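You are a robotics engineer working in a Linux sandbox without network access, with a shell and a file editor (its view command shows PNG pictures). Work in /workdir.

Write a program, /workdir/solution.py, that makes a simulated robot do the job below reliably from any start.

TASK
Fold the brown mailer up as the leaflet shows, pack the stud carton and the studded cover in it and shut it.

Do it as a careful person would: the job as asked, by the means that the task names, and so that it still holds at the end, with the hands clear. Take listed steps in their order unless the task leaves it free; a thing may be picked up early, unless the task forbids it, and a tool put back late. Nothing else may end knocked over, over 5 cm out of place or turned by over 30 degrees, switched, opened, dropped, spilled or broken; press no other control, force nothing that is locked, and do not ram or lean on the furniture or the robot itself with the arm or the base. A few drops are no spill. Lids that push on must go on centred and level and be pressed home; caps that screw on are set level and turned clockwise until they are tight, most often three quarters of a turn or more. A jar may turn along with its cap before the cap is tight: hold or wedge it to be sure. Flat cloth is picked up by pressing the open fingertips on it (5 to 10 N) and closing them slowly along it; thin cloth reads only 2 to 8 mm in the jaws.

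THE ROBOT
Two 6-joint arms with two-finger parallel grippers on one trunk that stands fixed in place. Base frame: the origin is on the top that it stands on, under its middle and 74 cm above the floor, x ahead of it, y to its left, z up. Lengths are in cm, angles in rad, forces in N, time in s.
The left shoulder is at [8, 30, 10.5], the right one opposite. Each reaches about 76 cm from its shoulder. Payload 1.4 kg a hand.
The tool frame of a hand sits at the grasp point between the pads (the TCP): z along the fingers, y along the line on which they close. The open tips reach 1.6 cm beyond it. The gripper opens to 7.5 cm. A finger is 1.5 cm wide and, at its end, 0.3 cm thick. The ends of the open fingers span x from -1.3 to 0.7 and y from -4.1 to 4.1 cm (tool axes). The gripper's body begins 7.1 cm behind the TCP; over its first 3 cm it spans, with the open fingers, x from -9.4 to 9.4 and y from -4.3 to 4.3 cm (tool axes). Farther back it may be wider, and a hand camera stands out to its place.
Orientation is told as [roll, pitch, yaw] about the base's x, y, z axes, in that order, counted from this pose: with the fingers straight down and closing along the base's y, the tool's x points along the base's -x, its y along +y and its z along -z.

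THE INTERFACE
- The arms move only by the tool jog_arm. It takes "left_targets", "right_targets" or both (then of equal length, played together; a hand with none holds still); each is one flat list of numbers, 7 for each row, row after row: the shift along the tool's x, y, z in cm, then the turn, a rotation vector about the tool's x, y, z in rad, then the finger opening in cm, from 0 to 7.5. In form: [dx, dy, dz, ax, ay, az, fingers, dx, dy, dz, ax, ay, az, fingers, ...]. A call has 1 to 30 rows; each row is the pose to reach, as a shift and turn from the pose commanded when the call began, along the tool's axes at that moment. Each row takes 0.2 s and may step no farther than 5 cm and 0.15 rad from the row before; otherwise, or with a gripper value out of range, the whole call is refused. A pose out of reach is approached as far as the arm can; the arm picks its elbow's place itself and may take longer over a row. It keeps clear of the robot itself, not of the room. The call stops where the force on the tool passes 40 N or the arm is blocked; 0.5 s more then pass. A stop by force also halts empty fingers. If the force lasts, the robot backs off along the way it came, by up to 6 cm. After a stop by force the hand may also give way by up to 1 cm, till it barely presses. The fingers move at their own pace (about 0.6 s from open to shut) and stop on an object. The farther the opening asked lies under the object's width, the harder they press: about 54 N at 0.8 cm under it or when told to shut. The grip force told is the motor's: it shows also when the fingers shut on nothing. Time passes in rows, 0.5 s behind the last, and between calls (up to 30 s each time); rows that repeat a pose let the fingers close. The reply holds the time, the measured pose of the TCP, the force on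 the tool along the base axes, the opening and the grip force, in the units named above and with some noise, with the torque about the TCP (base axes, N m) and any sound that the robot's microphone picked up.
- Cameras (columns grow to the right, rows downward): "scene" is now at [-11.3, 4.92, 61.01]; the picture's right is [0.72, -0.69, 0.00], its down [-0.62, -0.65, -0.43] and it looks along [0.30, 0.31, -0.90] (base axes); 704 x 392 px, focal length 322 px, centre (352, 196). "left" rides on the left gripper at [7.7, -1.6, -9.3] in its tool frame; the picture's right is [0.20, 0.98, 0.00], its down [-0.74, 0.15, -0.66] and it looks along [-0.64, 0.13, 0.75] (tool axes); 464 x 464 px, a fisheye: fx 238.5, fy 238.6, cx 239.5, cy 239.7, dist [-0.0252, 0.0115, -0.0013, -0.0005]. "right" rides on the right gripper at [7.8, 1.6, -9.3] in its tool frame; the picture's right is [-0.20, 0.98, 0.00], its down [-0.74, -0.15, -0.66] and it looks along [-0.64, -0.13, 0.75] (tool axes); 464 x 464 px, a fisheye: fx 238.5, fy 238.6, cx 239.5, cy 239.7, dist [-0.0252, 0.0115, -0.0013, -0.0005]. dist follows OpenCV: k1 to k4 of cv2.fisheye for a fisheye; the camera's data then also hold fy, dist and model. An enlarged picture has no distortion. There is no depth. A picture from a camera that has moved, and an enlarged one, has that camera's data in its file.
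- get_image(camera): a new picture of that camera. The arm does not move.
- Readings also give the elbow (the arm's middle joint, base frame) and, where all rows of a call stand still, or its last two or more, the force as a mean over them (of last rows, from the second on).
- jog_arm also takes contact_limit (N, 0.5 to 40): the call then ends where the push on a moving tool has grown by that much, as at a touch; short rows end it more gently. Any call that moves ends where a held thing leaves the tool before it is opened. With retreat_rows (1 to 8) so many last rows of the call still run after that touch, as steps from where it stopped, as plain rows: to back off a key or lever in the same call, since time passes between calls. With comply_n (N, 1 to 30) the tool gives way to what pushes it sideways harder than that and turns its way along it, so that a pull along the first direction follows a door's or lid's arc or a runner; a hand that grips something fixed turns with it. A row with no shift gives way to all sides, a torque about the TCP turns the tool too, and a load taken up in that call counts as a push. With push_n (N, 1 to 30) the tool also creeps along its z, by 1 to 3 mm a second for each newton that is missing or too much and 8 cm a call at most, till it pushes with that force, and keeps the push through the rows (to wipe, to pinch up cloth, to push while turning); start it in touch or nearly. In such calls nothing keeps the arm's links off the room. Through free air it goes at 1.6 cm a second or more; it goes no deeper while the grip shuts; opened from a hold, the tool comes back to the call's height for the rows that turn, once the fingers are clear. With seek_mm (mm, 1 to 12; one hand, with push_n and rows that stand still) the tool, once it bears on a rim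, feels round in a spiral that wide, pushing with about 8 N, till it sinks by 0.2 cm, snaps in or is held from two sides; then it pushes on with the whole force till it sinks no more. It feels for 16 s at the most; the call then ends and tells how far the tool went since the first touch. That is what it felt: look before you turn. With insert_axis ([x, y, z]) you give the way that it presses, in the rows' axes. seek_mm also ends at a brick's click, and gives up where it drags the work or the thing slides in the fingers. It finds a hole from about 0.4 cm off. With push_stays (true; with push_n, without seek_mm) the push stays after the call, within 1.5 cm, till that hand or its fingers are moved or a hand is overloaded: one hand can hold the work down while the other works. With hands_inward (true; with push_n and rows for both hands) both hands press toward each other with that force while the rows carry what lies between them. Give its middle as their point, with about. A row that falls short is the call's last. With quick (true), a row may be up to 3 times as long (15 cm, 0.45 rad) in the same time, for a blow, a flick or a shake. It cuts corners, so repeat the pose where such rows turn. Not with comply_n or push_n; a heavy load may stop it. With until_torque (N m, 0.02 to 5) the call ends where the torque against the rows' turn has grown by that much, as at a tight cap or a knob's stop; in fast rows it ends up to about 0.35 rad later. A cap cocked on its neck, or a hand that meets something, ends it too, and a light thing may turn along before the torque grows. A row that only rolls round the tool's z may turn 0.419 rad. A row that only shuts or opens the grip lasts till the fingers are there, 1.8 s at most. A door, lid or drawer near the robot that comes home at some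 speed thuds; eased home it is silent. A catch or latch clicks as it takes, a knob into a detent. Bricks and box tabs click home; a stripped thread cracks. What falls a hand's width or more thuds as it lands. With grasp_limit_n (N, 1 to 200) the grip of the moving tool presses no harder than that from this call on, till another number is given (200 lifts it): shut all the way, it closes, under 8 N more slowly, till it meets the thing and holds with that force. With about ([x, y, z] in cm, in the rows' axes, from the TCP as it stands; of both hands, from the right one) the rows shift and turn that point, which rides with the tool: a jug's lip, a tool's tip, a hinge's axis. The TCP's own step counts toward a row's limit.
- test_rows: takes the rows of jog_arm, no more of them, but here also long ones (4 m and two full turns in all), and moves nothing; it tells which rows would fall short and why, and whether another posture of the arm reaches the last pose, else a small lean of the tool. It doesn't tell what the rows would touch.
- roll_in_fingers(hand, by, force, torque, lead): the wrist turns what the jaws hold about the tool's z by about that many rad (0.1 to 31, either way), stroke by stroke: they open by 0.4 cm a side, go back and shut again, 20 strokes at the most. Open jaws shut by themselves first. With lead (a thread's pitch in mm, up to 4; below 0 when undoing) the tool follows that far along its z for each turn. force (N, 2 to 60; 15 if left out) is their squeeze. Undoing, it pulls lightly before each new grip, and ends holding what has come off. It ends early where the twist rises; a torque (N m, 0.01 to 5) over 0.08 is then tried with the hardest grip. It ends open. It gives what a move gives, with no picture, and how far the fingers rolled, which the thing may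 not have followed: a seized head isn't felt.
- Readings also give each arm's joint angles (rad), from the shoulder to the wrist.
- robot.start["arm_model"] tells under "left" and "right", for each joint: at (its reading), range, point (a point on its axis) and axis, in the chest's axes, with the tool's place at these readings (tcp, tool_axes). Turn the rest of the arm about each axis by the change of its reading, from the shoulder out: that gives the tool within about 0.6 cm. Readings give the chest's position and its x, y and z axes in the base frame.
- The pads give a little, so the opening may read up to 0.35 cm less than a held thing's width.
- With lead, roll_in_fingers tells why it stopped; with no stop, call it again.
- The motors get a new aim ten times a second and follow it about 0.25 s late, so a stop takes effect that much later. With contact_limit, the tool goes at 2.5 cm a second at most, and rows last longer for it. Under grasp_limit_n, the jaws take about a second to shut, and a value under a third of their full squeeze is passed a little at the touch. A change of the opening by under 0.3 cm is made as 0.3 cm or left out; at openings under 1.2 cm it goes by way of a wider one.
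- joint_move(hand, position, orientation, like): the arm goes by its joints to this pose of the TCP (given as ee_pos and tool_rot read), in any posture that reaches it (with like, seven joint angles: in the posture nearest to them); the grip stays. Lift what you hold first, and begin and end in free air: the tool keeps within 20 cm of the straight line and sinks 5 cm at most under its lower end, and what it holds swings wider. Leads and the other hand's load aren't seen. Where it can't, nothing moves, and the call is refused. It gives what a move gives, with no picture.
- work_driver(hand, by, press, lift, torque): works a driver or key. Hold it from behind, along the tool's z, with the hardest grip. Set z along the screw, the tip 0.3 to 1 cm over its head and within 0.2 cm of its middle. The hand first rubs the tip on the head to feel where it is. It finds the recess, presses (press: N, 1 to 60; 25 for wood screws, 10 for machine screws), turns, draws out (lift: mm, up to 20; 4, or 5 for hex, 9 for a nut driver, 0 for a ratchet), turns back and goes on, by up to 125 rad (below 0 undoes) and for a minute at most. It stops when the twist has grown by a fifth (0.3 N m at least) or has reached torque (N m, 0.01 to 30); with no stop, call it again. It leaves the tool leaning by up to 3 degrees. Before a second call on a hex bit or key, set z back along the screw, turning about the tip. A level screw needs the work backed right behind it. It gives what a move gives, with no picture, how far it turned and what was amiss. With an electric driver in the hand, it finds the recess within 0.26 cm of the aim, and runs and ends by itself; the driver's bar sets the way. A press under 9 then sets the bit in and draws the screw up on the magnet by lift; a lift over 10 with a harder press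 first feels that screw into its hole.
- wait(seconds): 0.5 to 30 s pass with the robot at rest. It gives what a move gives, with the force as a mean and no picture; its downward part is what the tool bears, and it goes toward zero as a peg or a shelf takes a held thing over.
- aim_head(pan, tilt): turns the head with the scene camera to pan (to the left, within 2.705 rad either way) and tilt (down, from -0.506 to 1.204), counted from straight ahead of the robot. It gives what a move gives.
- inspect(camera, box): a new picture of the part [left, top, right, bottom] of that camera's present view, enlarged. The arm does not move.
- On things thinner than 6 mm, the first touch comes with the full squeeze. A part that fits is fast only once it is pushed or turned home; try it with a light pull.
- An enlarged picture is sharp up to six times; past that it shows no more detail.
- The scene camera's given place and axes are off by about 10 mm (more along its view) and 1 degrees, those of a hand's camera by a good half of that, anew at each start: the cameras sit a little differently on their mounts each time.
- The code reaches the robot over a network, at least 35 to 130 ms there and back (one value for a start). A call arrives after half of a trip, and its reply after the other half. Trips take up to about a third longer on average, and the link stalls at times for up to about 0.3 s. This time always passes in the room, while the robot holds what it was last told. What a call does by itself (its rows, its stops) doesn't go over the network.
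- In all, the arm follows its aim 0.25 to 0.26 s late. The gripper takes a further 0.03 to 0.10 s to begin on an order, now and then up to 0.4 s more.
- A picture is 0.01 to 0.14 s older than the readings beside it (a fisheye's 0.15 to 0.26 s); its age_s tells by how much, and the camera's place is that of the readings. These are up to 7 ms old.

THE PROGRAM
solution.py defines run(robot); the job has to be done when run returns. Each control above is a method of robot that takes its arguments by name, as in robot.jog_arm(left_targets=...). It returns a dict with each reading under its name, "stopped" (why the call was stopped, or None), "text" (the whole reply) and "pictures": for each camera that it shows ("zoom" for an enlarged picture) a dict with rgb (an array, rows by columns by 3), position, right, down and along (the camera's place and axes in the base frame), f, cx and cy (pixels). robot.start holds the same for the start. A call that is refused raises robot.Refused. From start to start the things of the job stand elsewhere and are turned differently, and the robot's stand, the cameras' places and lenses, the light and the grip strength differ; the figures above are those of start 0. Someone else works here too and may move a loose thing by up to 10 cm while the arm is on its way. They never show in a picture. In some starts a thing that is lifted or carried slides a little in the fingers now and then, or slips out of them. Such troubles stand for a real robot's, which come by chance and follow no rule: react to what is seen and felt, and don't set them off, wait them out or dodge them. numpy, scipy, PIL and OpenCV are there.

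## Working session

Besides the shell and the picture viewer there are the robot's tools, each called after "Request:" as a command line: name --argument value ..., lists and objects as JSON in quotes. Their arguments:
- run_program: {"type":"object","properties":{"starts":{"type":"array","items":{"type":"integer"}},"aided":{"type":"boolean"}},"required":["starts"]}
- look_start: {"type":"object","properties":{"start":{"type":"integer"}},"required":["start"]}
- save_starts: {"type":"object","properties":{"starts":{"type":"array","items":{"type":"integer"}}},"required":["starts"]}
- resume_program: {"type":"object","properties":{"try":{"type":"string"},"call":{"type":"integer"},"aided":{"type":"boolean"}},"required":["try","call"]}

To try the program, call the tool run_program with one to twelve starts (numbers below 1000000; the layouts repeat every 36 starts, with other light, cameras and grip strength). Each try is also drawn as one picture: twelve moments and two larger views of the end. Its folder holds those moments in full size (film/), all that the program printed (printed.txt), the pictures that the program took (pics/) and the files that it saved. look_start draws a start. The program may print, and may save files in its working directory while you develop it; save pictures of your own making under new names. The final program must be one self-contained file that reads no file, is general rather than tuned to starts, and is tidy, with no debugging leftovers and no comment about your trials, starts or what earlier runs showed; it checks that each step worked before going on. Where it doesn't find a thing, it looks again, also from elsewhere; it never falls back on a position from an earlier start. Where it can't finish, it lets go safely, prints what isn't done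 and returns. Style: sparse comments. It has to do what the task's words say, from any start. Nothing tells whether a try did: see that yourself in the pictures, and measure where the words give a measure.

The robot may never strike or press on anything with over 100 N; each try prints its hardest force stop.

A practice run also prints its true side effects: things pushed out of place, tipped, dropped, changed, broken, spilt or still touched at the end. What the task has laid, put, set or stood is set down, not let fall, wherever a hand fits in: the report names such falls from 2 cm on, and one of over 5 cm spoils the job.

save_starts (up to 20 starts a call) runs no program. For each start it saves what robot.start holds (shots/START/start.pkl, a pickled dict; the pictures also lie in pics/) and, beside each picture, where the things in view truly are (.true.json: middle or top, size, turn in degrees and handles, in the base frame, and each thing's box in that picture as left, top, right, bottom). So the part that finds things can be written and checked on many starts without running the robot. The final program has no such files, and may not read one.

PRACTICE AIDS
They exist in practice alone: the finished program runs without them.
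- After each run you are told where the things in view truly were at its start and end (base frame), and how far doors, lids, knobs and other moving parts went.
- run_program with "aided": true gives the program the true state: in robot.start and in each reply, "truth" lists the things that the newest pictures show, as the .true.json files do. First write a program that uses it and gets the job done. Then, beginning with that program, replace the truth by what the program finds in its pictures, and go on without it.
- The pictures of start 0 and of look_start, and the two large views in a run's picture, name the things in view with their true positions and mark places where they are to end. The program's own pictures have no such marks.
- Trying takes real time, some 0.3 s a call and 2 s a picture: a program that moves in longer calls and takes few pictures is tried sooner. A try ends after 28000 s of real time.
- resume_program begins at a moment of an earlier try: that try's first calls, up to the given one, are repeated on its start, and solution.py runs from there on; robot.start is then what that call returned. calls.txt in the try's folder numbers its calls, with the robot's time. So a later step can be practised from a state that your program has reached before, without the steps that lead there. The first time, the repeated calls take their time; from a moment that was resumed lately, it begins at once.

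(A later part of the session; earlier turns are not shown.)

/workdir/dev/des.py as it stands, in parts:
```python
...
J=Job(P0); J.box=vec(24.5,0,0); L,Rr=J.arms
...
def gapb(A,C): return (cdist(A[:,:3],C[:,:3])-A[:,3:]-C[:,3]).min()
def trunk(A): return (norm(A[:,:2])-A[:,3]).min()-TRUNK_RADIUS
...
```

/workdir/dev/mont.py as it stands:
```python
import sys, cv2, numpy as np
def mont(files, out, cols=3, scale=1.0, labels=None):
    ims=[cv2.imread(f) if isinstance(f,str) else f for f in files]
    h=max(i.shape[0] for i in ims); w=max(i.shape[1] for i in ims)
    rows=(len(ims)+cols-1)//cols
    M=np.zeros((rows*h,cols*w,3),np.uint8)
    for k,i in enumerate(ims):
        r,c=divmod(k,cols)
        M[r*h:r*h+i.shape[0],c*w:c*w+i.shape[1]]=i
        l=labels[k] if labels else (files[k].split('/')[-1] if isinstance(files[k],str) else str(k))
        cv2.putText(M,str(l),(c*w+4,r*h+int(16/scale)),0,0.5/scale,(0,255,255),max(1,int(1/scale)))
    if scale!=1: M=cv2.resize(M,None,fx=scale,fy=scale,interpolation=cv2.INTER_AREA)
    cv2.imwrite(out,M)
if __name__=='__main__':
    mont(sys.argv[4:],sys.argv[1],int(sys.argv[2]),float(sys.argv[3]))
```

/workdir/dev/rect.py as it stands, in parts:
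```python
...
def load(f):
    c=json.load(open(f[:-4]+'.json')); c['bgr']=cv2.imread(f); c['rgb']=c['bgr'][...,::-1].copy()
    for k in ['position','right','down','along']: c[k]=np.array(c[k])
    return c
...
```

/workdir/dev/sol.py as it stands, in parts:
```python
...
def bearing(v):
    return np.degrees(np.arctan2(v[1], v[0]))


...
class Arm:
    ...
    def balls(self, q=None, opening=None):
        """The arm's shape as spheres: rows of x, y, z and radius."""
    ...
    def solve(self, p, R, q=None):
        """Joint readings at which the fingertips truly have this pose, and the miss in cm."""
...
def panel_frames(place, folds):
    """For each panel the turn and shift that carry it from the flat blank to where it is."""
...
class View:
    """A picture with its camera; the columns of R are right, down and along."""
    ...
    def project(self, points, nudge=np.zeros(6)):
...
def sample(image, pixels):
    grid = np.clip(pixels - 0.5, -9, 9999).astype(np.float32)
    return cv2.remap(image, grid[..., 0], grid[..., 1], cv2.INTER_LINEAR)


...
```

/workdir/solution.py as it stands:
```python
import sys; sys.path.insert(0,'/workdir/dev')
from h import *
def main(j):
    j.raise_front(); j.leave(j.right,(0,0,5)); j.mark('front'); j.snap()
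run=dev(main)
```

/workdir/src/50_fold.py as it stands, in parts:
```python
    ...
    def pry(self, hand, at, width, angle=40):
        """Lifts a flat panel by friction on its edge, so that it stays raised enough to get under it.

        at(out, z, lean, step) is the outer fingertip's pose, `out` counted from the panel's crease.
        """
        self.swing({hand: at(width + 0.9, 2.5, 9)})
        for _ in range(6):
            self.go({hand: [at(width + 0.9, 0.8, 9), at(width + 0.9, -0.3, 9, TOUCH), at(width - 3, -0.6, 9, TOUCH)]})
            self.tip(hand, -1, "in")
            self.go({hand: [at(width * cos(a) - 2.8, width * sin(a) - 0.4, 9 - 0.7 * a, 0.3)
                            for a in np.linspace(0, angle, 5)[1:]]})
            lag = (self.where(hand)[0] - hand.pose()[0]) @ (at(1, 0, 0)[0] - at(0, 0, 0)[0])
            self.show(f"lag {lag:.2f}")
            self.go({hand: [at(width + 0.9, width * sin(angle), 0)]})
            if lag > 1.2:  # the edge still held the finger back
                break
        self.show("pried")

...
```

```bash
cd /workdir; cat dev/fake.py; cat dev/dry.py dev/des.py dev/last.sh dev/s_prep.py
```

```text
# rough offline stand-in for the robot (own MuJoCo model), for dry runs and move design
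import mujoco, pickle, copy
from h import *
from mont import mont
S0=pickle.load(open('/workdir/shots/0/start.pkl','rb'))
def f(v,s=.01): return ' '.join('%.6g'%(x*s) for x in np.ravel(v))
class Fake:
    class Refused(Exception): pass
    def __init__(s,box=(23,0,0),mu=0.5,muf=1.0,items=((19,47,67),(2,53,-77)),angles={},edge=37,low=0,homes=None):
        s.A={h:Arm(h,S0) for h in('left','right')};mesh=[]
        def M(v,extra=''):
            mesh.append(f'<mesh name="m{len(mesh)}" vertex="{f(v)}"/>');return f'<geom type="mesh" mesh="m{len(mesh)-1}" {extra}/>'
        def B(lo,hi,extra=''): return f'<geom type="box" pos="{f((vec(*lo)+hi)/2)}" size="{f(abs(vec(*hi)-lo)/2)}" {extra}/>'
        C=lambda n:f'name="{n}" class="card"'
        R_=lambda n,x0,x1,y0,y1:B((x0,y0,0),(x1,y1,.3),C(n))
        P_=lambda n,pts:M([(x,y,z) for x,y in pts for z in(0,.3)],C(n))
        def J(n,p,ax,L,g,kids=''): return f'<body name="{n}"><joint name="{n}" pos="{f([*p,.15])}" axis="{f(ax,1)}" stiffness="{.0046*L}" damping="{.0003*L}" armature="2e-5" range="{low} 140" solreflimit="0.004 1"/>{g}{kids}</body>'
        LR=(('l',1),('r',-1))
        def ears(t,e): return ''.join(J(c+t,(0,10.49*g),(g,0,0),5.5,P_(c+t,[(e*x,g*y) for x,y in[(12.05,10.5),(11.8,13.74),(10.46,16.24),(6.88,16.24),(6.48,15.85),(6.48,10.5)]])) for c,g in LR)
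        wings=''.join(J(c+'WG',(0,9.7*g),(g,0,0),11,P_(c+'WG',[(x,g*y) for x,y in[(12.6,9.7),(12.75,10.67),(13.35,11.8),(14.25,12.7),(15.9,13.85),(17.65,14.85),(21.8,14.85),(23.62,9.7)]])) for c,g in LR)
        flap=J('FLAP',(24.26,0),(0,-1,0),18.4,P_('FLAP',[(x,g*y) for g in(1,-1) for x,y in[(24.26,9.22),(27.5,9.22),(28.6,8.93),(29.4,8.12),(29.7,7)]]))
        sides=''.join(J(c+'OW',(0,10.83*g),(g,0,0),12.3,R_(c+'OW',-6.24,6.24,10.83*g,16.94*g),J(c+'WT',(0,16.94*g),(g,0,0),11.8,R_(c+'WT',-5.9,5.9,16.94*g,17.6*g),J(c+'IW',(0,17.6*g),(g,0,0),11.8,R_(c+'IW',-5.75,5.75,17.6*g,23.5*g)))) for c,g in LR)
        body=f'<body name="box" pos="{f([box[0],box[1],0])}" euler="0 0 {box[2]}"><freejoint/>'+R_('floor',-6.15,6.15,-10.83,10.83)+J('FW',(-6.15,0),(0,1,0),21,R_('FW',-12.28,-6.15,-10.49,10.49),ears('FE',-1))+J('BW',(6.15,0),(0,-1,0),21,R_('BW',6.15,12.24,-10.49,10.49),ears('BE',1)+J('LID',(12.24,0),(0,-1,0),19.4,R_('LID',12.24,24.26,-9.7,9.7),wings+flap))+sides+'</body>'
        for n,it,sz,col in zip(('carton','cover'),items,((8.5,5,2),(7.8,5.4,1.8)),('.1 .25 .7 1','.9 .9 .9 1')):
            body+=f'<body name="{n}" pos="{f([it[0],it[1],sz[2]/2+(it[3] if len(it)>3 else 0)])}" euler="0 0 {it[2]}"><freejoint/><geom name="{n}" type="box" size="{f(sz,.005)}" mass=".04" rgba="{col}" friction=".5"/></body>'
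        act='';eq=''
        for h,a in s.A.items():
            c=h[0];T=lambda v:(np.array(v,float)-TIP)@a.R0.T+a.p0
            G=lambda n:f'name="{c}.{n}" contype="{4 if c=="l" else 8}" conaffinity="{11 if c=="l" else 7}" friction="{muf}" rgba=".15 .15 .15 1" mass=".1" condim="4"'
            bx=lambda x,y,z:T([(i,j,k) for i in x for j in y for k in z])
            cap=lambda p,q,r,n:f'<geom type="capsule" fromto="{f([p,q])}" size="{r/100}" {G(n)}/>'
            p=a.points
            ax=a.axes;knee=p[2]+.06*(p[3]-p[2])+.22*np.cross(p[3]-p[2],ax[2]);hub=p[5]+3.7*ax[5]
            g=[cap(p[0],p[1],3,'sh'),cap(p[1],p[2],3.4,'upper'),cap(p[2],knee,4.5,'elbow')+cap(knee,p[3],3.4,'fore'),cap(p[3],hub,3.4,'w1')+cap(hub,hub+7.7*ax[4],3.3,'wm'),cap(hub,p[5],2.9,'w2'),
               M(bx((-9.6,.5),(-4.3,4.3),(-8.7,-6.6)),G('palm'))+cap(T([-4.45,0,-10]),T([-4.45,0,-14]),2.9,'motor')+M(bx((7,9.6),(-1.7*a.side-1.3,-1.7*a.side+1.3),(-12.3,-9.6)),G('cam'))+cap(T([-2,0,-12.4]),T([7,-1.6*a.side,-11.3]),.6,'stalk')]
            for i in range(6):
                body+=f'<body gravcomp="1"><joint name="{c}{i}" pos="{f(p[i])}" axis="{f(a.axes[i],1)}" damping="{[5,5,5,1.5,1.5,1][i]}" armature=".03" frictionloss="{[.35,.63,.84,.1,.16,.07][i]}" solimpfriction=".99 .999 .001"/>{g[i]}'
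                act+=f'<position joint="{c}{i}" kp="{[80,80,80,20,20,10][i]}"/>'
            for k,sg in enumerate((1,-1)):
                sec=[(-.65,1.6,.3),(-4.1,-2.3,1.35),(-6,-3.7,2.1),(-10.2,-5.3,2.9),(-10.2,-6.6,2.9)]
                v=''.join(M(T([(x,sg*y,z) for x0,z,t in sec[u:u+2] for x in(.55,x0) for y in(0,t)]),G("f%d%s"%(k,"'"*u)).replace('mass=".1"','mass=".025"')) for u in range(4))
                body+=f'<body gravcomp="1"><joint name="{c}f{k}" type="slide" axis="{f(a.R0[:,1]*sg,1)}" damping="300" range="0 .0375"/>{v}</body>'
            act+=f'<position joint="{c}f0" kp="20000" forcerange="-100 100"/>';eq+=f'<joint joint1="{c}f0" joint2="{c}f1" solref=".004 1" solimp=".99 .999 .001"/>'
            body+='</body>'*6
        for c in 'lr':
            for n in('OW','WT','IW'): eq+=f'<joint name="e{c}{n}" joint1="{c}{n}" polycoef="1.5708 0 0 0 0" active="false" solref=".01 1"/>'
        s.m=m=mujoco.MjModel.from_xml_string(f'<mujoco><option timestep=".002" integrator="implicitfast" cone="elliptic" impratio="3"/><default><geom solref=".004 1" solimp=".95 .99 .001"/><default class="card"><geom density="150" friction="{mu}" rgba=".8 .62 .42 1"/></default></default><asset>{"".join(mesh)}</asset><worldbody>'+B((-30,-70,-3),(edge,80,0),f'name="table" friction=".7" rgba=".62 .62 .64 1"')+f'<geom name="trunk" type="cylinder" size=".025 .25" pos="0 0 .25" contype="2" conaffinity="0" rgba=".1 .1 .1 1"/><geom type="plane" pos="0 0 -.74" size="3 3 1" rgba=".5 .5 .5 1"/>{body}</worldbody><equality>{eq}</equality><actuator>{act}</actuator></mujoco>')
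        s.d=d=mujoco.MjData(m);s.N=[n for n in SH.values() if n!='box'];s.ix=np.array([m.joint(n).qposadr[0] for n in s.N])
        for n,v in angles.items():
            v=v if isinstance(v,tuple) else (v,v);i=m.joint(n).qposadr[0];d.qpos[i],m.qpos_spring[i]=np.radians(v)
        s.q={};s.cmd={};s.op={}
        for k,(h,a) in enumerate(s.A.items()):
            s.q[h]=a.zero.copy() if not homes else a.solve(*Job.rest_pose(None,a)[:2])[0]
            s.cmd[h]=a.chain(s.q[h])[:2];s.op[h]=7.5;i=m.joint(h[0]+'0').qposadr[0];d.qpos[i:i+6]=d.ctrl[7*k:7*k+6]=s.q[h]-a.zero;d.qpos[i+6:i+8]=d.ctrl[7*k+6]=.0375
        s.head=[0,1.1];s.hits={};s.film=[];s.every=None;s.sound='';mujoco.mj_forward(m,d);s.step(.2,d.ctrl.copy())
        s.start={**s.reply(),'arm_model':S0['arm_model'],'time':0}
    def step(s,T,ctrl):
        m,d=s.m,s.d;c0=d.ctrl.copy();n=int(round(T/.02));F=np.zeros(6)
        for i in range(n):
            d.ctrl[:]=c0+(ctrl-c0)*(i+1)/n;mujoco.mj_step(m,d,10)
            th=d.qpos[s.ix];r=m.qpos_spring[s.ix];r=np.where(th>r,np.maximum(r,.55*(th-.122)),np.minimum(r,th+.384));r+=np.maximum(.63*(th-.122)-r,0)*.02/3*(th>r);m.qpos_spring[s.ix]=r
            for c in 'lr':
                a=np.cumsum([d.joint(c+n).qpos[0] for n in('OW','WT','IW')])
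                if abs(10.83+np.cos(a)@[6.11,.66,5.9]-10.2)<.2 and abs(a[2]-4.71)<.15 and not d.eq_active[m.equality(f'e{c}OW').id]:
                    s.sound='click'
                    for n_ in('OW','WT','IW'): d.eq_active[m.equality(f'e{c}{n_}').id]=1
            if i%3==0:
                for k in np.nonzero((m.geom_contype[d.contact.geom]>2).any(1))[0]:
                    mujoco.mj_contactForce(m,d,int(k),F);key='/'.join(sorted((m.geom(int(g)).name for g in d.contact.geom[k]),key=lambda x:'.' not in x));s.hits[key]=max(s.hits.get(key,0),F[0])
            if s.every and round(d.time/.02)%round(s.every/.02)==0: s.film.append((d.time,d.qpos.copy()))
    def reply(s):
        d=s.d;r={'stopped':None,'text':s.sound,'time':round(d.time,2),'chest position':S0['chest position'],'head pan, tilt':s.head};s.sound=''
        for h,a in s.A.items():
            i=s.m.joint(h[0]+'0').qposadr[0];q=d.qpos[i:i+6]+a.zero;p,R=a.chain(q)[:2]
            r.update({h+'_joint angles':np.insert(q,2,0),h+'_ee_pos':p-R@TIP,h+'_tool_rot':Rotation.from_matrix(R@DOWN).as_euler('xyz'),h+'_opening':round(100*(d.qpos[i+6]+d.qpos[i+7]),2),h+'_ft_force':[0,0,0]})
        r['truth']=[{'name':n,'now':round(np.degrees(d.joint(n).qpos[0]),1)} for n in s.N]
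        for n,b,o in(('box','box',-90),('stud carton','carton',0),('studded cover','cover',0)):
            R=d.body(b).xmat.reshape(3,3);r['truth'].append({'name':n,'centre':(d.body(b).xpos*100).round(1),'yaw':round(bearing(R[:,0])+o,1),'tilt':round(np.degrees(np.arccos(min(1,R[2,2]))))})
        return r
    def jog_arm(s,left_targets=None,right_targets=None,grasp_limit_n=None,**k):
        T={h:np.reshape(t,(-1,7)) for h,t in(('left',left_targets),('right',right_targets)) if t is not None};c0=dict(s.cmd)
        for h,t in T.items():
            z=np.vstack([np.zeros(7),t]);Rs=Rotation.from_rotvec(z[:,3:6])
            if norm(np.diff(z[:,:3],axis=0)).max()>5 or (Rs[:-1].inv()*Rs[1:]).magnitude().max()>.15 or len(t)>30: raise s.Refused('step')
            if grasp_limit_n: s.m.actuator_forcerange[6+7*(h=='right')]=vec(-2,2)*min(grasp_limit_n,50)
        for i in range(len(t)):
            ctrl=s.d.ctrl.copy()
            for h,t in T.items():
                a=s.A[h];p0,R0=c0[h];R=R0@turn(t[i,3:6]);p=p0+R0@(t[i,:3]-TIP)+R@TIP;s.cmd[h]=p,R
                s.q[h],_=a.solve(p,R,s.q[h]);o=7*(h=='right');ctrl[o:o+6]=s.q[h]-a.zero;ctrl[o+6]=t[i,6]/200
            s.step(.2,ctrl)
        s.step(.5,ctrl);return s.reply()
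    def test_rows(s,**k): return {'stopped':None,'text':'ok'}
    def wait(s,seconds): s.step(seconds,s.d.ctrl.copy());return s.reply()
    def aim_head(s,pan,tilt): s.head=[pan,tilt];return s.reply()
    def render(s,p,R,rays,d=None):
        d=d or s.d;h,w=rays.shape[:2];v=unit(rays)@R.T;g=np.zeros(h*w,np.int32);t=np.zeros(h*w);n=np.zeros(h*w*3)
        mujoco.mj_multiRay(s.m,d,np.array(p,float)/100,v.ravel(),None,1,-1,g,t,n,h*w,5.)
        n=n.reshape(-1,3);sh=.55+.3*np.abs(n@unit([-.3,.4,.85]))+.15*np.abs((n*v.reshape(-1,3)).sum(1))
        return (s.m.geom_rgba[g,:3]*sh[:,None]*255*(g>=0)[:,None]).astype(np.uint8).reshape(h,w,3),g.reshape(h,w)
    def get_image(s,camera,box=None):
        if camera=='scene':
            R=rz(np.degrees(s.head[0]))@ry(np.degrees(s.head[1]))@np.array([[0,0,1],[-1,0,0],[0,-1,0]]);p=vec(-9.5,0,61);c={'f':300.,'cx':352,'cy':196};w,h=704,392
            if box is not None:
                k=min(704/(box[2]-box[0]),704/(box[3]-box[1]));w,h=int((box[2]-box[0])*k),int((box[3]-box[1])*k);c={'f':300*k,'cx':(352-box[0])*k,'cy':(196-box[1])*k}
            u,v=np.meshgrid(np.arange(w)+.5,np.arange(h)+.5);rays=np.dstack([(u-c['cx'])/c['f'],(v-c['cy'])/c['f'],u*0+1])
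        else:
            a=s.A[camera];c0=S0['pictures'][camera];p0,R0=a.reading(S0);p1,R1=a.reading(s.reply())
            p=p1+R1@R0.T@(c0['position']-p0);R=R1@R0.T@np.c_[c0['right'],c0['down'],c0['along']];c={'f':238.,'cx':232,'cy':232,'model':'fisheye','dist':[0,0,0,0]}
            u,v=np.meshgrid(np.arange(464)-231.5,np.arange(464)-231.5);r=np.hypot(u,v);rays=np.dstack([u/r*np.sin(r/238),v/r*np.sin(r/238),np.cos(r/238)])
            s.m.geom(camera[0]+'.cam').rgba[3]=0
        c.update(rgb=s.render(p,R,rays)[0],position=p,right=R[:,0],down=R[:,1],along=R[:,2]);s.m.geom_rgba[:,3]=1
        return {'stopped':None,'text':'','pictures':{'zoom' if box is not None else camera:c}}
    def inspect(s,camera,box): return s.get_image(camera,box)
    def view(s,az=180,el=40,at=(23,0,5),half=20,size=(300,240),qpos=None):
        d=s.d
        if qpos is not None: d=mujoco.MjData(s.m);d.qpos[:]=qpos;mujoco.mj_forward(s.m,d)
        R=rz(az+180)@ry(el)@np.array([[0,0,1],[-1,0,0],[0,-1,0]]);u,v=np.meshgrid(np.arange(size[0])-size[0]/2,np.arange(size[1])-size[1]/2);F=size[0]/2/half*90
        hide=[s.m.geom(n).id for n in('trunk','l.sh','r.sh','l.upper','r.upper','l.elbow','r.elbow')];c=s.m.geom_rgba.copy();s.m.geom_rgba[s.m.geom_contype==4]=[.4,.6,.9,1];s.m.geom_rgba[s.m.geom_contype==8]=[.5,.8,.5,1];s.m.geom_rgba[hide,3]=0
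        im,g=s.render(vec(*at)-90*R[:,2],R,np.dstack([u/F,v/F,u*0+1]),d);s.m.geom_rgba[:]=c
        im[1:,1:][(g[1:,1:]!=g[:-1,1:])|(g[1:,1:]!=g[1:,:-1])]//=2;return im[...,::-1].copy()
    def strip(s,views,n=8,cols=4,t0=0,t1=1e9,out='/workdir/viz/a.png'):
        F=[x for x in s.film if t0<=x[0]<=t1];F=[F[i] for i in np.linspace(0,len(F)-1,n).astype(int)]
        mont([s.view(qpos=q,**v) for v in views for t,q in F],out,cols,1,['%.1f'%t for v in views for t,q in F])
class Dry(Dev):
    def mark(s,tag): s.show(tag)
    def snap(s,*a,**k): pass
    def save(s,*a,**k): pass
    def show(s,tag=''):
        super().show('t=%.1f '%s.last['time']+tag);h=s.robot.hits
        if h: print('        hits',' '.join(f'{k}:{v:.1f}' for k,v in h.items() if v>.02))
        h.clear()
def dry(**k):
    r=Fake(homes=True,**k);r.every=.2;j=Dry(r);j.cheat();return r,j
import sys; sys.path[:0]=['/workdir/dev','/workdir']
from fake import *
import solution
os.chdir('/tmp')
r,j=dry(**eval('dict(%s)'%(sys.argv[1] if len(sys.argv)>1 else '')))
try: solution.main(j)
finally: j.show('end')
from fake import *
import itertools
class P0: start=S0
J=Job(P0); J.box=vec(24.5,0,0); L,Rr=J.arms
def ik(a,pose):
    q,m=a.solve(*pose[:2]); return q,m,np.degrees(np.minimum(q-a.limits[0],a.limits[1]-q).min())
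def B(a,pose): return a.balls(ik(a,pose)[0],pose[2])
def gapb(A,C): return (cdist(A[:,:3],C[:,:3])-A[:,3:]-C[:,3]).min()
def trunk(A): return (norm(A[:,:2])-A[:,3]).min()-TRUNK_RADIUS
def panels(A,folds,skip=2):
    fr=panel_frames(J.box,folds)
    return {n:gapb(A[skip:],lifted(p@fr[n][0].T+fr[n][1],.15)) for n,p in PANEL_POINTS.items()}
cd /workdir; n=$(ls runs | sort -V | tail -1 | cut -d_ -f1)
for d in runs/${n}_*; do echo "== $d"; tail -n ${T:-70} $d/log.txt | cut -c1-260; done
f=$(ls runs/${n}_*/v*.png 2>/dev/null); [ -n "$f" ] && python3 dev/mont.py viz/a.png ${1:-3} ${2:-0.6} $f; true
import sys; sys.path.insert(0,'/workdir/dev')
from h import *
def main(j):
    j.rest(); j.locate_blank(); j.show(f'{j.box}')
    for a in j.arms: j.survey(a,5)
    j.calibrate(); j.mark(f'{j.box}'); print(j.left.fit,j.right.fit,j.head_fit,j.res[42:].std(),len(j.sightings),sep='\n')
    j.square_blank()
    for a in j.arms: j.survey(a,7)
    j.calibrate(); j.mark(f'{j.box}'); print(j.left.fit,j.right.fit,j.head_fit,j.res[42:].std(),len(j.sightings),sep='\n')
    j.snap(half=25)
run=dev(main)
```

View /workdir/start0/pics/000_scene.png

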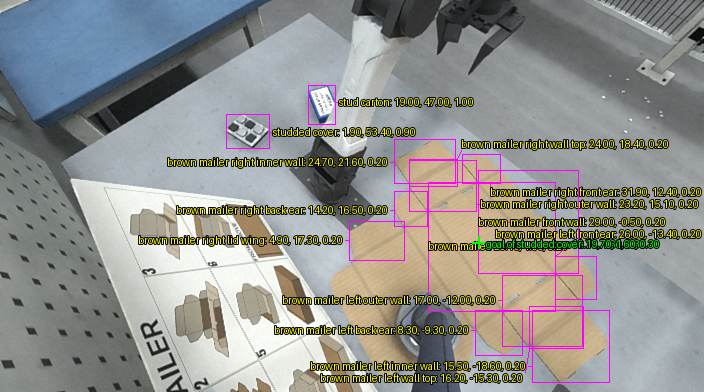

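```bash
cd /workdir; sed -i 's/9 - 0.7 \* a, 0.3)/9 - 0.35 * a, 0.3)/' src/50_fold.py; time python3 dev/dry.py "box=(24.6,-.6,0)" 2>&1 | cut -c1-220
```

```text
   [4] TIGHT arms 1.2 trunk 2.2
[4] t=14.0 in tip [-12.22   3.97   0.02] F[0, 0, 0] op 7.58 box [24.6 -0.5  0. ]  
        hits r.f1/floor:13.1 l.f1/table:8.8 l.f1/FW:6.1
   [5] TIGHT arms 0.3 trunk 6.2
[5] t=17.1 lag 1.94 box [25.1 -0.4 -1.5]  FW=43
        hits l.f1/table:5.8 r.f1/floor:17.6 l.f1/FW:9.5
   [6] TIGHT arms 1.3 trunk 3.3
[6] t=18.4 pried box [25.1 -0.4 -1.5]  FW=19
        hits r.f1/floor:11.6 l.f1/FW:6.8
[8] t=23.0 15 tip [-10.58   4.01   1.17] F[0, 0, 0] op 7.5 box [25.1 -0.4 -1.5]  FW=25
        hits r.f1/floor:11.6 l.f1/table:6.3 l.f1/FW:1.0
[9] t=24.7 30 tip [-10.13   4.02   2.21] F[0, 0, 0] op 7.5 box [25.1 -0.4 -1.5]  FW=34
        hits r.f1/floor:11.6 l.f1/FW:0.5
[10] t=25.8 50 tip [-9.2   3.89  3.36] F[0, 0, 0] op 7.51 box [25.1 -0.4 -1.5]  FW=48
        hits r.f1/floor:11.6 l.f1/FW:0.8
[11] t=26.9 70 tip [-7.92  3.87  4.13] F[0, 0, 0] op 7.51 box [25.1 -0.4 -1.5]  FW=63
        hits r.f1/floor:11.5 l.f1/FW:0.9
[12] t=28.0 90 tip [-6.55  3.83  4.43] F[0, 0, 0] op 7.51 box [25.1 -0.4 -1.6]  FW=80
        hits r.f1/floor:11.5 l.f1/FW:1.5
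[13] t=29.1 110 tip [-5.02  3.77  4.29] F[0, 0, 0] op 7.51 box [25.1 -0.4 -1.6]  FW=99
        hits r.f1/floor:11.5 l.f1/FW:2.1
[14] t=30.2 130 tip [-3.6   3.69  3.7 ] F[0, 0, 0] op 7.51 box [25.1 -0.4 -1.6]  FW=122
        hits r.f1/floor:11.5 l.f1/FW:2.6
[15] t=31.3 152 tip [-2.76  3.46  2.87] F[0, 0, 0] op 7.51 box [25.2 -0.4 -1.6]  FW=139
        hits r.f1/floor:11.6 l.f1/FW:8.2
[18] t=43.3 front box [25.4 -0.4 -1.9]  FW=81
        hits r.f1/floor:11.7 l.f1/FW:7.8
[20] t=47.7 front box [25.4 -0.6 -1.8]  FW=81
        hits r.f1/floor:11.1
[20] t=47.7 end box [25.4 -0.6 -1.8]  FW=81
real	0m5.961s
user	0m6.034s
sys	0m0.094s
```

Request:
resume_program --try "031_start13" --call 145 --aided true

```text
start 13: the program ran to its end; ended at 376 s after 37 calls; force stops 0; side effects: none; picture: runs/036_start13/film.png
truly, at the start (base frame, cm): brown mailer middle [21.8, 1.4, 0.2], turned 79.0 degrees; stud carton middle [9.1, 60.9, 1.0], turned -2.0 degrees; brown mailer inside top [21.4, 1.5, 0.3], turned 79.0 degrees; studded cover middle [19.3, 36.6, 0.9], turned -129.0 degrees; brown mailer left front ear middle [28.2, -13.3, 0.2], turned to -0.0 degrees (shut 90.0, open 0.0); brown mailer left inner wall middle [17.9, -18.8, 0.2], turned to 0.0 degrees (shut 90.0, open 0.0); brown mailer left wall top middle [18.6, -15.6, 0.2], turned to 0.0 degrees (shut 90.0, open 0.0); brown mailer left outer wall middle [19.2, -12.2, 0.2], turned to 0.0 degrees (shut 90.0, open 0.0); brown mailer front wall middle [30.8, -0.3, 0.2], turned to 0.0 degrees (shut 90.0, open 0.0); brown mailer left back ear middle [10.4, -9.9, 0.2], turned to 0.0 degrees (shut 90.0, open 0.0); brown mailer right inner wall middle [25.6, 21.7, 0.2], turned to 0.0 degrees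 (shut 90.0, open 0.0); brown mailer back wall middle [12.7, 3.1, 0.2], turned to -0.0 degrees (shut 90.0, open 0.0); brown mailer right front ear middle [33.2, 12.7, 0.2], turned to -0.0 degrees (shut 90.0, open 0.0); brown mailer right wall top middle [25.0, 18.4, 0.2], turned to 0.0 degrees (shut 90.0, open 0.0)
truly, at the end (base frame, cm): brown mailer middle [25.4, 0.7, 0.2], turned -96.0 degrees; stud carton middle [9.1, 60.9, 1.0], turned -2.0 degrees; brown mailer inside top [25.8, 0.6, 0.3], turned -96.0 degrees; studded cover middle [19.3, 36.6, 0.9], turned -129.0 degrees; brown mailer left inner wall middle [27.4, 21.2, 0.2], turned to -0.0 degrees (shut 90.0, open 0.0); brown mailer right inner wall middle [23.4, -19.9, 0.2], turned to -0.0 degrees (shut 90.0, open 0.0); brown mailer left wall top middle [27.1, 17.9, 0.2], turned to 0.4 degrees (shut 90.0, open 0.0); brown mailer right wall top middle [23.7, -16.5, 0.2], turned to 0.6 degrees (shut 90.0, open 0.0); brown mailer left outer wall middle [26.8, 14.5, 0.2], turned to 0.0 degrees (shut 90.0, open 0.0); brown mailer left front ear middle [17.7, 14.7, 0.2], turned to 0.8 degrees (shut 90.0, open 0.0); brown mailer right outer wall middle [24.0, -13.2, 0.2], turned to 0.0 degrees (shut 90.0, open 0.0); brown mailer right back ear middle [33.1, -13.4, 0.2], turned to 0.5 degrees (shut 90.0, open 0.0); brown mailer left back ear middle [35.7, 12.9, 0.2], turned to 0.3 degrees (shut 90.0, open 0.0); brown mailer right front ear middle [15.1, -11.6, 0.2], turned to 0.7 degrees (shut 90.0, open 0.0); brown mailer right lid wing middle [42.5, -13.1, 0.1], turned to 0.3 degrees (shut 90.0, open 0.0); brown mailer left lid wing middle [44.9, 10.7, 0.1], turned to 0.2 degrees (shut 90.0, open 0.0)
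truly, parts that move: brown mailer left front ear turns from 90 (shut) to 0 (open) degrees: -0 at the start, -0 to 0.9 on the way, 0.8 at the end; brown mailer left inner wall turns from 90 (shut) to 0 (open) degrees: 0 at the start, 0 to 0 on the way, -0 at the end; brown mailer left wall top turns from 90 (shut) to 0 (open) degrees: 0 at the start, 0 to 0.4 on the way, 0.4 at the end; brown mailer left outer wall turns from 90 (shut) to 0 (open) degrees: 0 at the start, 0 to 0 on the way, 0 at the end; brown mailer front wall turns from 90 (shut) to 0 (open) degrees: 0 at the start, 0 to 0.7 on the way, 0.7 at the end; brown mailer left back ear turns from 90 (shut) to 0 (open) degrees: 0 at the start, 0 to 0.4 on the way, 0.3 at the end; brown mailer right inner wall turns from 90 (shut) to 0 (open) degrees: 0 at the start, 0 to 0 on the way, -0 at the end; brown mailer back wall turns from 90 (shut) to 0 (open) degrees: -0 at the start, -0 to 0.1 on the way, 0.1 at the end
```

```bash
cd /workdir; sh dev/last.sh 1 0.8
```

```text
== runs/036_start13
   [149] TIGHT arms 1.3 trunk 2.0
[149] in tip [-11.88   4.47  -0.21] F[-6.8, 4.9, -0.5] op 7.49 box [24.6 -0.2  0. ]  
   [150] TIGHT arms 0.3 trunk 6.0
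[150] lag 0.02 box [25.   0.1 -2. ]  
   [151] TIGHT arms 1.3 trunk 3.2
   [152] TIGHT arms 1.3 trunk 2.0
[152] in tip [-11.39   4.24  -0.21] F[-6.3, 3.7, 0.9] op 7.49 box [25.   0.2 -2. ]  
   [153] TIGHT arms 0.3 trunk 6.0
[153] lag -0.01 box [25.3  0.4 -4. ]  
   [154] TIGHT arms 1.3 trunk 3.2
   [155] TIGHT arms 1.3 trunk 2.0
[155] in tip [-11.08   4.24  -0.18] F[-5.6, 4.3, 2.4] op 7.49 box [25.3  0.4 -4. ]  
   [156] TIGHT arms 0.3 trunk 6.0
[156] lag -0.01 box [25.4  0.5 -5. ]  
   [157] TIGHT arms 1.3 trunk 3.2
   [158] TIGHT arms 1.3 trunk 2.0
[158] in tip [-10.9    4.25  -0.18] F[-5.2, 2.3, 0.9] op 7.49 box [25.4  0.5 -5. ]  
   [159] TIGHT arms 0.3 trunk 6.0
[159] lag -0.16 box [25.5  0.6 -5. ]  
   [160] TIGHT arms 1.3 trunk 3.2
   [161] TIGHT arms 1.3 trunk 2.0
[161] in tip [-10.84   4.22  -0.14] F[-4.7, 3.2, 0.6] op 7.49 box [25.5  0.6 -5. ]  
   [162] TIGHT arms 0.3 trunk 6.0
[162] lag 0.01 box [25.5  0.6 -5. ]  
   [163] TIGHT arms 1.3 trunk 3.2
   [164] TIGHT arms 1.3 trunk 2.0
[164] in tip [-10.84   4.31  -0.18] F[-4.8, 3.5, 1.3] op 7.49 box [25.5  0.6 -5. ]  
   [165] TIGHT arms 0.3 trunk 6.0
[165] lag 0.06 box [25.5  0.6 -6. ]  
   [166] TIGHT arms 1.3 trunk 3.2
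[166] pried box [25.5  0.7 -6. ]  
[168] 15 tip [-10.47   3.96   1.13] F[0.9, 1.1, -2.1] op 7.49 box [25.5  0.7 -6. ]  
[169] 30 tip [-10.13   4.     2.12] F[1.3, 0.1, -1.9] op 7.49 box [25.5  0.7 -6. ]  
[170] 50 tip [-9.03  4.16  3.25] F[-1.7, -4.5, 1.2] op 7.49 box [25.5  0.7 -6. ]  
[171] 70 tip [-7.69  4.12  4.13] F[-0.9, -4.7, 1.1] op 7.49 box [25.5  0.7 -6. ]  
[172] 90 tip [-6.11  4.06  4.45] F[-0.9, -2.6, 1.1] op 7.49 box [25.5  0.7 -6. ]  
[173] 110 tip [-4.61  4.03  4.17] F[-2.3, 3.8, -1.2] op 7.49 box [25.5  0.7 -6. ]  
[174] 130 tip [-3.43  4.03  3.36] F[-1.3, -0.3, 1.6] op 7.49 box [25.5  0.7 -6. ]  
[175] 152 tip [-2.19  4.13  2.09] F[-0.7, 0.2, 1.8] op 7.49 box [25.5  0.7 -6. ]  
[178] front box [25.5  0.7 -6. ]  
[180] MARK front t=376 box [25.4  0.7 -6. ]  
```

```bash
cd /workdir; cat dev/mont.py; cat > /tmp/plan.py <<'E'
import sys; sys.path.insert(0,'/workdir/dev')
from h import *
from mont import mont
ims=[];lab=[]
for n in range(36):
    S=pickle.load(open(f'/workdir/shots/{n}/start.pkl','rb'))
    v=View(S['pictures']['scene'],'scene',S)
    ys,xs=np.meshgrid(np.arange(60,-50,-.6),np.arange(62,-8,-.6))
    P=np.dstack([xs,ys,xs*0]); im=sample(v.rgb,v.project(P))[...,::-1].copy()
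    for x in (40,50): im[int((62-x)/.6),::4]=(0,0,255)
    ims.append(im);lab.append(str(n))
mont(ims,'/workdir/viz/a.png',6,1,lab)
E
python3 /tmp/plan.py
```

```text
import sys, cv2, numpy as np
def mont(files, out, cols=3, scale=1.0, labels=None):
    ims=[cv2.imread(f) if isinstance(f,str) else f for f in files]
    h=max(i.shape[0] for i in ims); w=max(i.shape[1] for i in ims)
    rows=(len(ims)+cols-1)//cols
    M=np.zeros((rows*h,cols*w,3),np.uint8)
    for k,i in enumerate(ims):
        r,c=divmod(k,cols)
        M[r*h:r*h+i.shape[0],c*w:c*w+i.shape[1]]=i
        l=labels[k] if labels else (files[k].split('/')[-1] if isinstance(files[k],str) else str(k))
        cv2.putText(M,str(l),(c*w+4,r*h+int(16/scale)),0,0.5/scale,(0,255,255),max(1,int(1/scale)))
    if scale!=1: M=cv2.resize(M,None,fx=scale,fy=scale,interpolation=cv2.INTER_AREA)
    cv2.imwrite(out,M)
if __name__=='__main__':
    mont(sys.argv[4:],sys.argv[1],int(sys.argv[2]),float(sys.argv[3]))
```

View /workdir/viz/a.png

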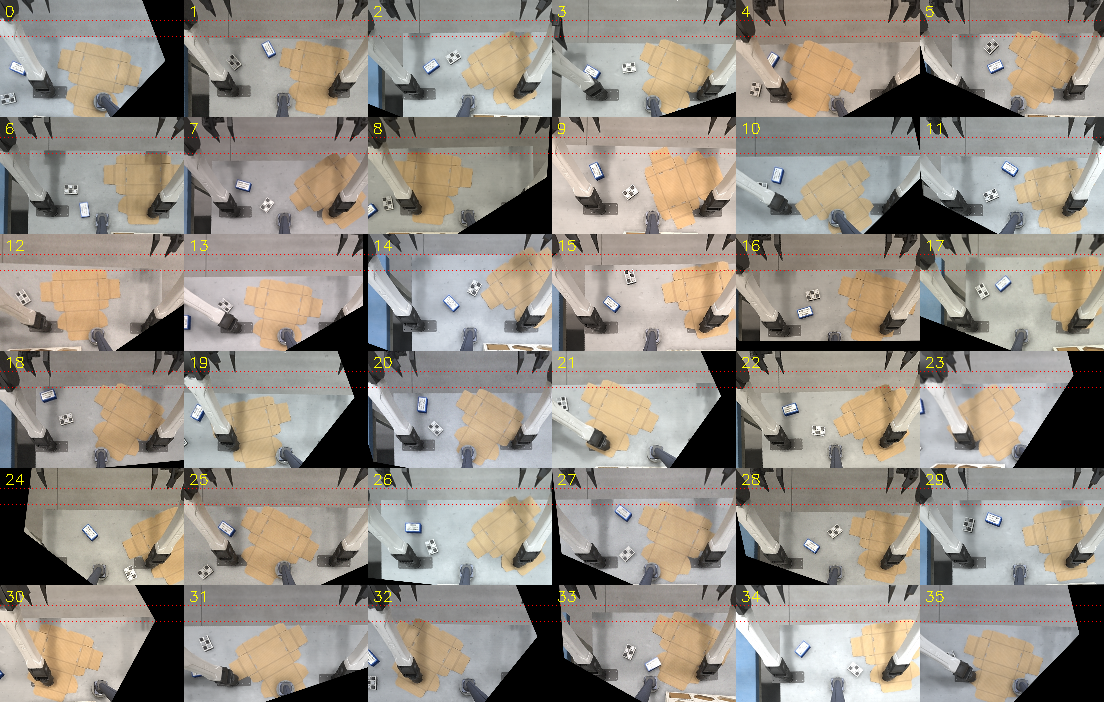

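```bash
cd /workdir; cat > /tmp/w.py <<'E'
import sys; sys.path.insert(0,'/workdir/dev')
from des import *
def pinch(name,point,d,flip,folds):
    R,t=panel_frames((0,0,0),folds)[name]
    z=vec(cos(d),sin(d),0); y=flip*UP
    return R@vec(*point,.15)+t, R@np.c_[np.cross(y,z),y,z]
def ev(arm,poses):
    q=None;out=[]
    for ps in poses:
        q,m=arm.solve(*ps[:2],q); b=arm.balls(q,ps[2])
        own=gapb(b[:36],np.array([[*arm.base[:2],z,5] for z in(2,6,10)]))
        out.append((m,np.degrees(np.minimum(q-arm.limits[0],arm.limits[1]-q).min()),(b[8:,2]-b[8:,3]).min(),trunk(b),own))
    o=np.array(out);return o[:,0].max(),*o[:,1:].min(0)
print('BW (left hand; mirror for right)')
for box in [(26,0),(26,-6),(26,-12),(31,-6),(31,-12)]:
  J.box=vec(*box,0);res=[]
  for d in(-60,-75,-90,-105):
    for flip in(1,-1):
      for ws in[(30,30,15),(30,15,5),(40,40,20),(30,45,10)]:
        P=[J.on(L,*pinch(('wing',1),(19.5,12),d,flip,{'back':b,('wing',1):np.interp(b,[0,90,140],ws)}),0) for b in range(0,141,10)]
        r=ev(L,P)
        if r[0]<.1: res.append((min(r[1]/5,*r[2:]),d,flip,ws,np.round(r,1)))
  for x in sorted(res,key=lambda x:-x[0])[:4]: print(box,*x[1:])
print('FW')
for box in [(26,0),(26,6),(26,-6),(31,0),(31,6),(31,-6)]:
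  J.box=vec(*box,0);res=[]
  for d in(0,-15,-30,15):
    for flip in(1,-1):
      for Y in(0,4,7.5):
        P=[J.on(L,*pinch('front',(-9.5,Y),d,flip,{'front':b}),0) for b in range(50,141,10)]
        r=ev(L,P)
        if r[0]<.1: res.append((min(r[1]/5,r[2]+3,*r[3:]),d,flip,Y,np.round(r,1)))
  for x in sorted(res,key=lambda x:-x[0])[:4]: print(box,*x[1:])
E
python3 /tmp/w.py
```

```text
BW (left hand; mirror for right)
FW
(26, 0) -30 1 7.5 [0.  9.2 3.3 0.3 4. ]
(26, 0) -30 1 4 [ 0.  12.1  3.3 -1.8  7. ]
(26, 0) -30 1 0 [ 0.  15.1  3.3 -2.4 10.7]
(26, 6) -30 1 4 [0.  7.1 3.3 2.2 2. ]
(26, 6) -30 1 7.5 [ 0.   4.1  3.3  5.3 -0.2]
(26, 6) -30 1 0 [ 0.  10.5  3.3 -0.8  5.2]
(26, -6) -30 1 4 [ 0.  16.4  3.3 -2.4 12.6]
(26, -6) -30 1 7.5 [ 0.  14.1  3.3 -2.5  9.3]
(26, -6) -30 1 0 [ 0.  18.2  3.3 -2.7 16.4]
(31, 0) -30 1 0 [ 0.   2.5  3.3  3.4 13. ]
(31, 0) -30 1 4 [0.  0.9 3.3 4.4 9.8]
(31, 6) -30 1 0 [0.  0.  3.3 5.2 8.3]
(31, -6) -30 1 4 [ 0.   2.9  3.3  2.8 14.6]
(31, -6) -30 1 0 [ 0.   2.7  3.3  2.1 18.2]
(31, -6) -30 1 7.5 [ 0.   2.   3.3  3.7 11.7]
```

```bash
cd /workdir; cat > /tmp/w2.py <<'E'
exec(open('/tmp/w.py').read().split("print('BW")[0])
print(np.degrees(L.limits))
for box in [(26,0),(26,-10)]:
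  J.box=vec(*box,0)
  for d in(-70,-90):
    for flip in(1,-1):
      print(box,d,flip)
      for b in(0,45,90,115,140):
        ps=J.on(L,*pinch(('wing',1),(19.5,12),d,flip,{'back':b,('wing',1):np.interp(b,[0,90,140],(30,30,15))}),0)
        best=min((L.solve(*ps[:2],vec(-np.radians(bearing(ps[0]-18*ps[1][:,2]-L.base)),.4,1.5,j4,j5,j6)) for j4 in(-1,0,1) for j5 in(.6,2.5) for j6 in(-1.5,0,1.5)),key=lambda x:x[1])
        print('   ',b,np.degrees(best[0]).round(),round(best[1],1),'x',ps[1][:,0].round(1))
E
python3 /tmp/w2.py
```

```text
[[-146.85  -86.85    3.15  -86.85    3.15 -116.85]
 [ 171.85  116.85  173.85   86.85  176.85  116.85]]
(26, 0) -70 1
    0 [  10.   18.  143.  -27.   42. -117.] 7.4 x [0.9 0.3 0.2]
    45 [  15.   26.  168.  -87.   53. -117.] 14.7 x [0.5 0.3 0.8]
    90 [-17.  66. 174. -87.   3. 117.] 18.2 x [-0.2  0.3  0.9]
    115 [172. 117. 148.  23. 129.  16.] 20.3 x [-0.5  0.3  0.8]
    140 [172. 117. 139.  37. 138.   7.] 21.9 x [-0.8  0.3  0.5]
(26, 0) -70 -1
    0 [  3.  28. 119.  -7.  37.  35.] 0.0 x [-0.9 -0.3 -0.2]
    45 [  4.   5. 152. -59.  40.  32.] 0.0 x [-0.5 -0.3 -0.8]
    90 [  7.  22. 174. -87.  41.  23.] 22.1 x [ 0.2 -0.3 -0.9]
    115 [-20.  56. 174. -87.   3. -54.] 24.0 x [ 0.5 -0.3 -0.8]
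    140 [ -0.  77. 142.  87.  25.  53.] 16.1 x [ 0.8 -0.3 -0.5]
(26, 0) -90 1
    0 [   5.   24.  119.   27.   30. -117.] 18.7 x [1. 0. 0.]
    45 [   8.   -1.  155.  -27.   36. -117.] 19.2 x [0.7 0.  0.7]
    90 [  0.  47. 174. -87.  18. 117.] 17.9 x [0. 0. 1.]
    115 [-11.  53. 174. -87.   3. 117.] 11.2 x [-0.4  0.   0.9]
    140 [172. 117. 154.  11. 158.  -5.] 15.0 x [-0.8  0.   0.6]
(26, 0) -90 -1
    0 [ 3. 45. 85. 44. 30.  6.] 0.0 x [-1. -0. -0.]
    45 [  5.   4. 128.  -2.  33.   6.] 0.0 x [-0.7 -0.  -0.7]
    90 [  9. -31. 171. -51.  39.  -0.] 0.0 x [-0. -0. -1.]
    115 [  7.  -2. 174. -87.  29.  -7.] 7.6 x [ 0.4 -0.  -0.9]
    140 [  1. 107. 170.  87.  15.  -3.] 16.3 x [ 0.8 -0.  -0.6]
(26, -10) -70 1
    0 [  27.   24.  137.  -36.   55. -117.] 2.1 x [0.9 0.3 0.2]
    45 [  35.   28.  156.  -87.   71. -117.] 10.1 x [0.5 0.3 0.8]
    90 [ -7.  76. 174. -87.   3. 117.] 25.2 x [-0.2  0.3  0.9]
    115 [ -3.  81. 174. -87.   3. 117.] 26.6 x [-0.5  0.3  0.8]
    140 [  6.  81. 172. -87.   3. 117.] 29.4 x [-0.8  0.3  0.5]
(26, -10) -70 -1
    0 [ 18.  31. 117. -19.  48.  50.] 0.0 x [-0.9 -0.3 -0.2]
    45 [ 24.  10. 146. -61.  60.  35.] 0.0 x [-0.5 -0.3 -0.8]
    90 [ 38.  18. 174. -87.  69.   8.] 19.3 x [ 0.2 -0.3 -0.9]
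    115 [ 36.  50. 174. -87.  53.  -9.] 39.3 x [ 0.5 -0.3 -0.8]
    140 [172. 117. 166.   8. 158. 117.] 19.6 x [ 0.8 -0.3 -0.5]
(26, -10) -90 1
    0 [  20.   28.  119.    3.   36. -117.] 9.6 x [1. 0. 0.]
    45 [  28.    8.  149.  -41.   53. -117.] 13.9 x [0.7 0.  0.7]
    90 [161. 104. 174. -40. 168. -24.] 24.7 x [0. 0. 1.]
    115 [  2.  87. 174. -87.   6. 117.] 28.6 x [-0.4  0.   0.9]
    140 [172. 117. 162.  -4. 127. -31.] 27.2 x [-0.8  0.   0.6]
(26, -10) -90 -1
    0 [16. 45. 88. 22. 34. 30.] 0.0 x [-1. -0. -0.]
    45 [ 22.   8. 127. -16.  48.  21.] 0.0 x [-0.7 -0.  -0.7]
    90 [ 38. -15. 164. -59.  68.  -0.] 0.0 x [-0. -0. -1.]
    115 [ 45.   4. 174. -87.  66. -19.] 5.8 x [ 0.4 -0.  -0.9]
    140 [ 48.  46. 174. -87.  59. -42.] 29.3 x [ 0.8 -0.  -0.6]
```

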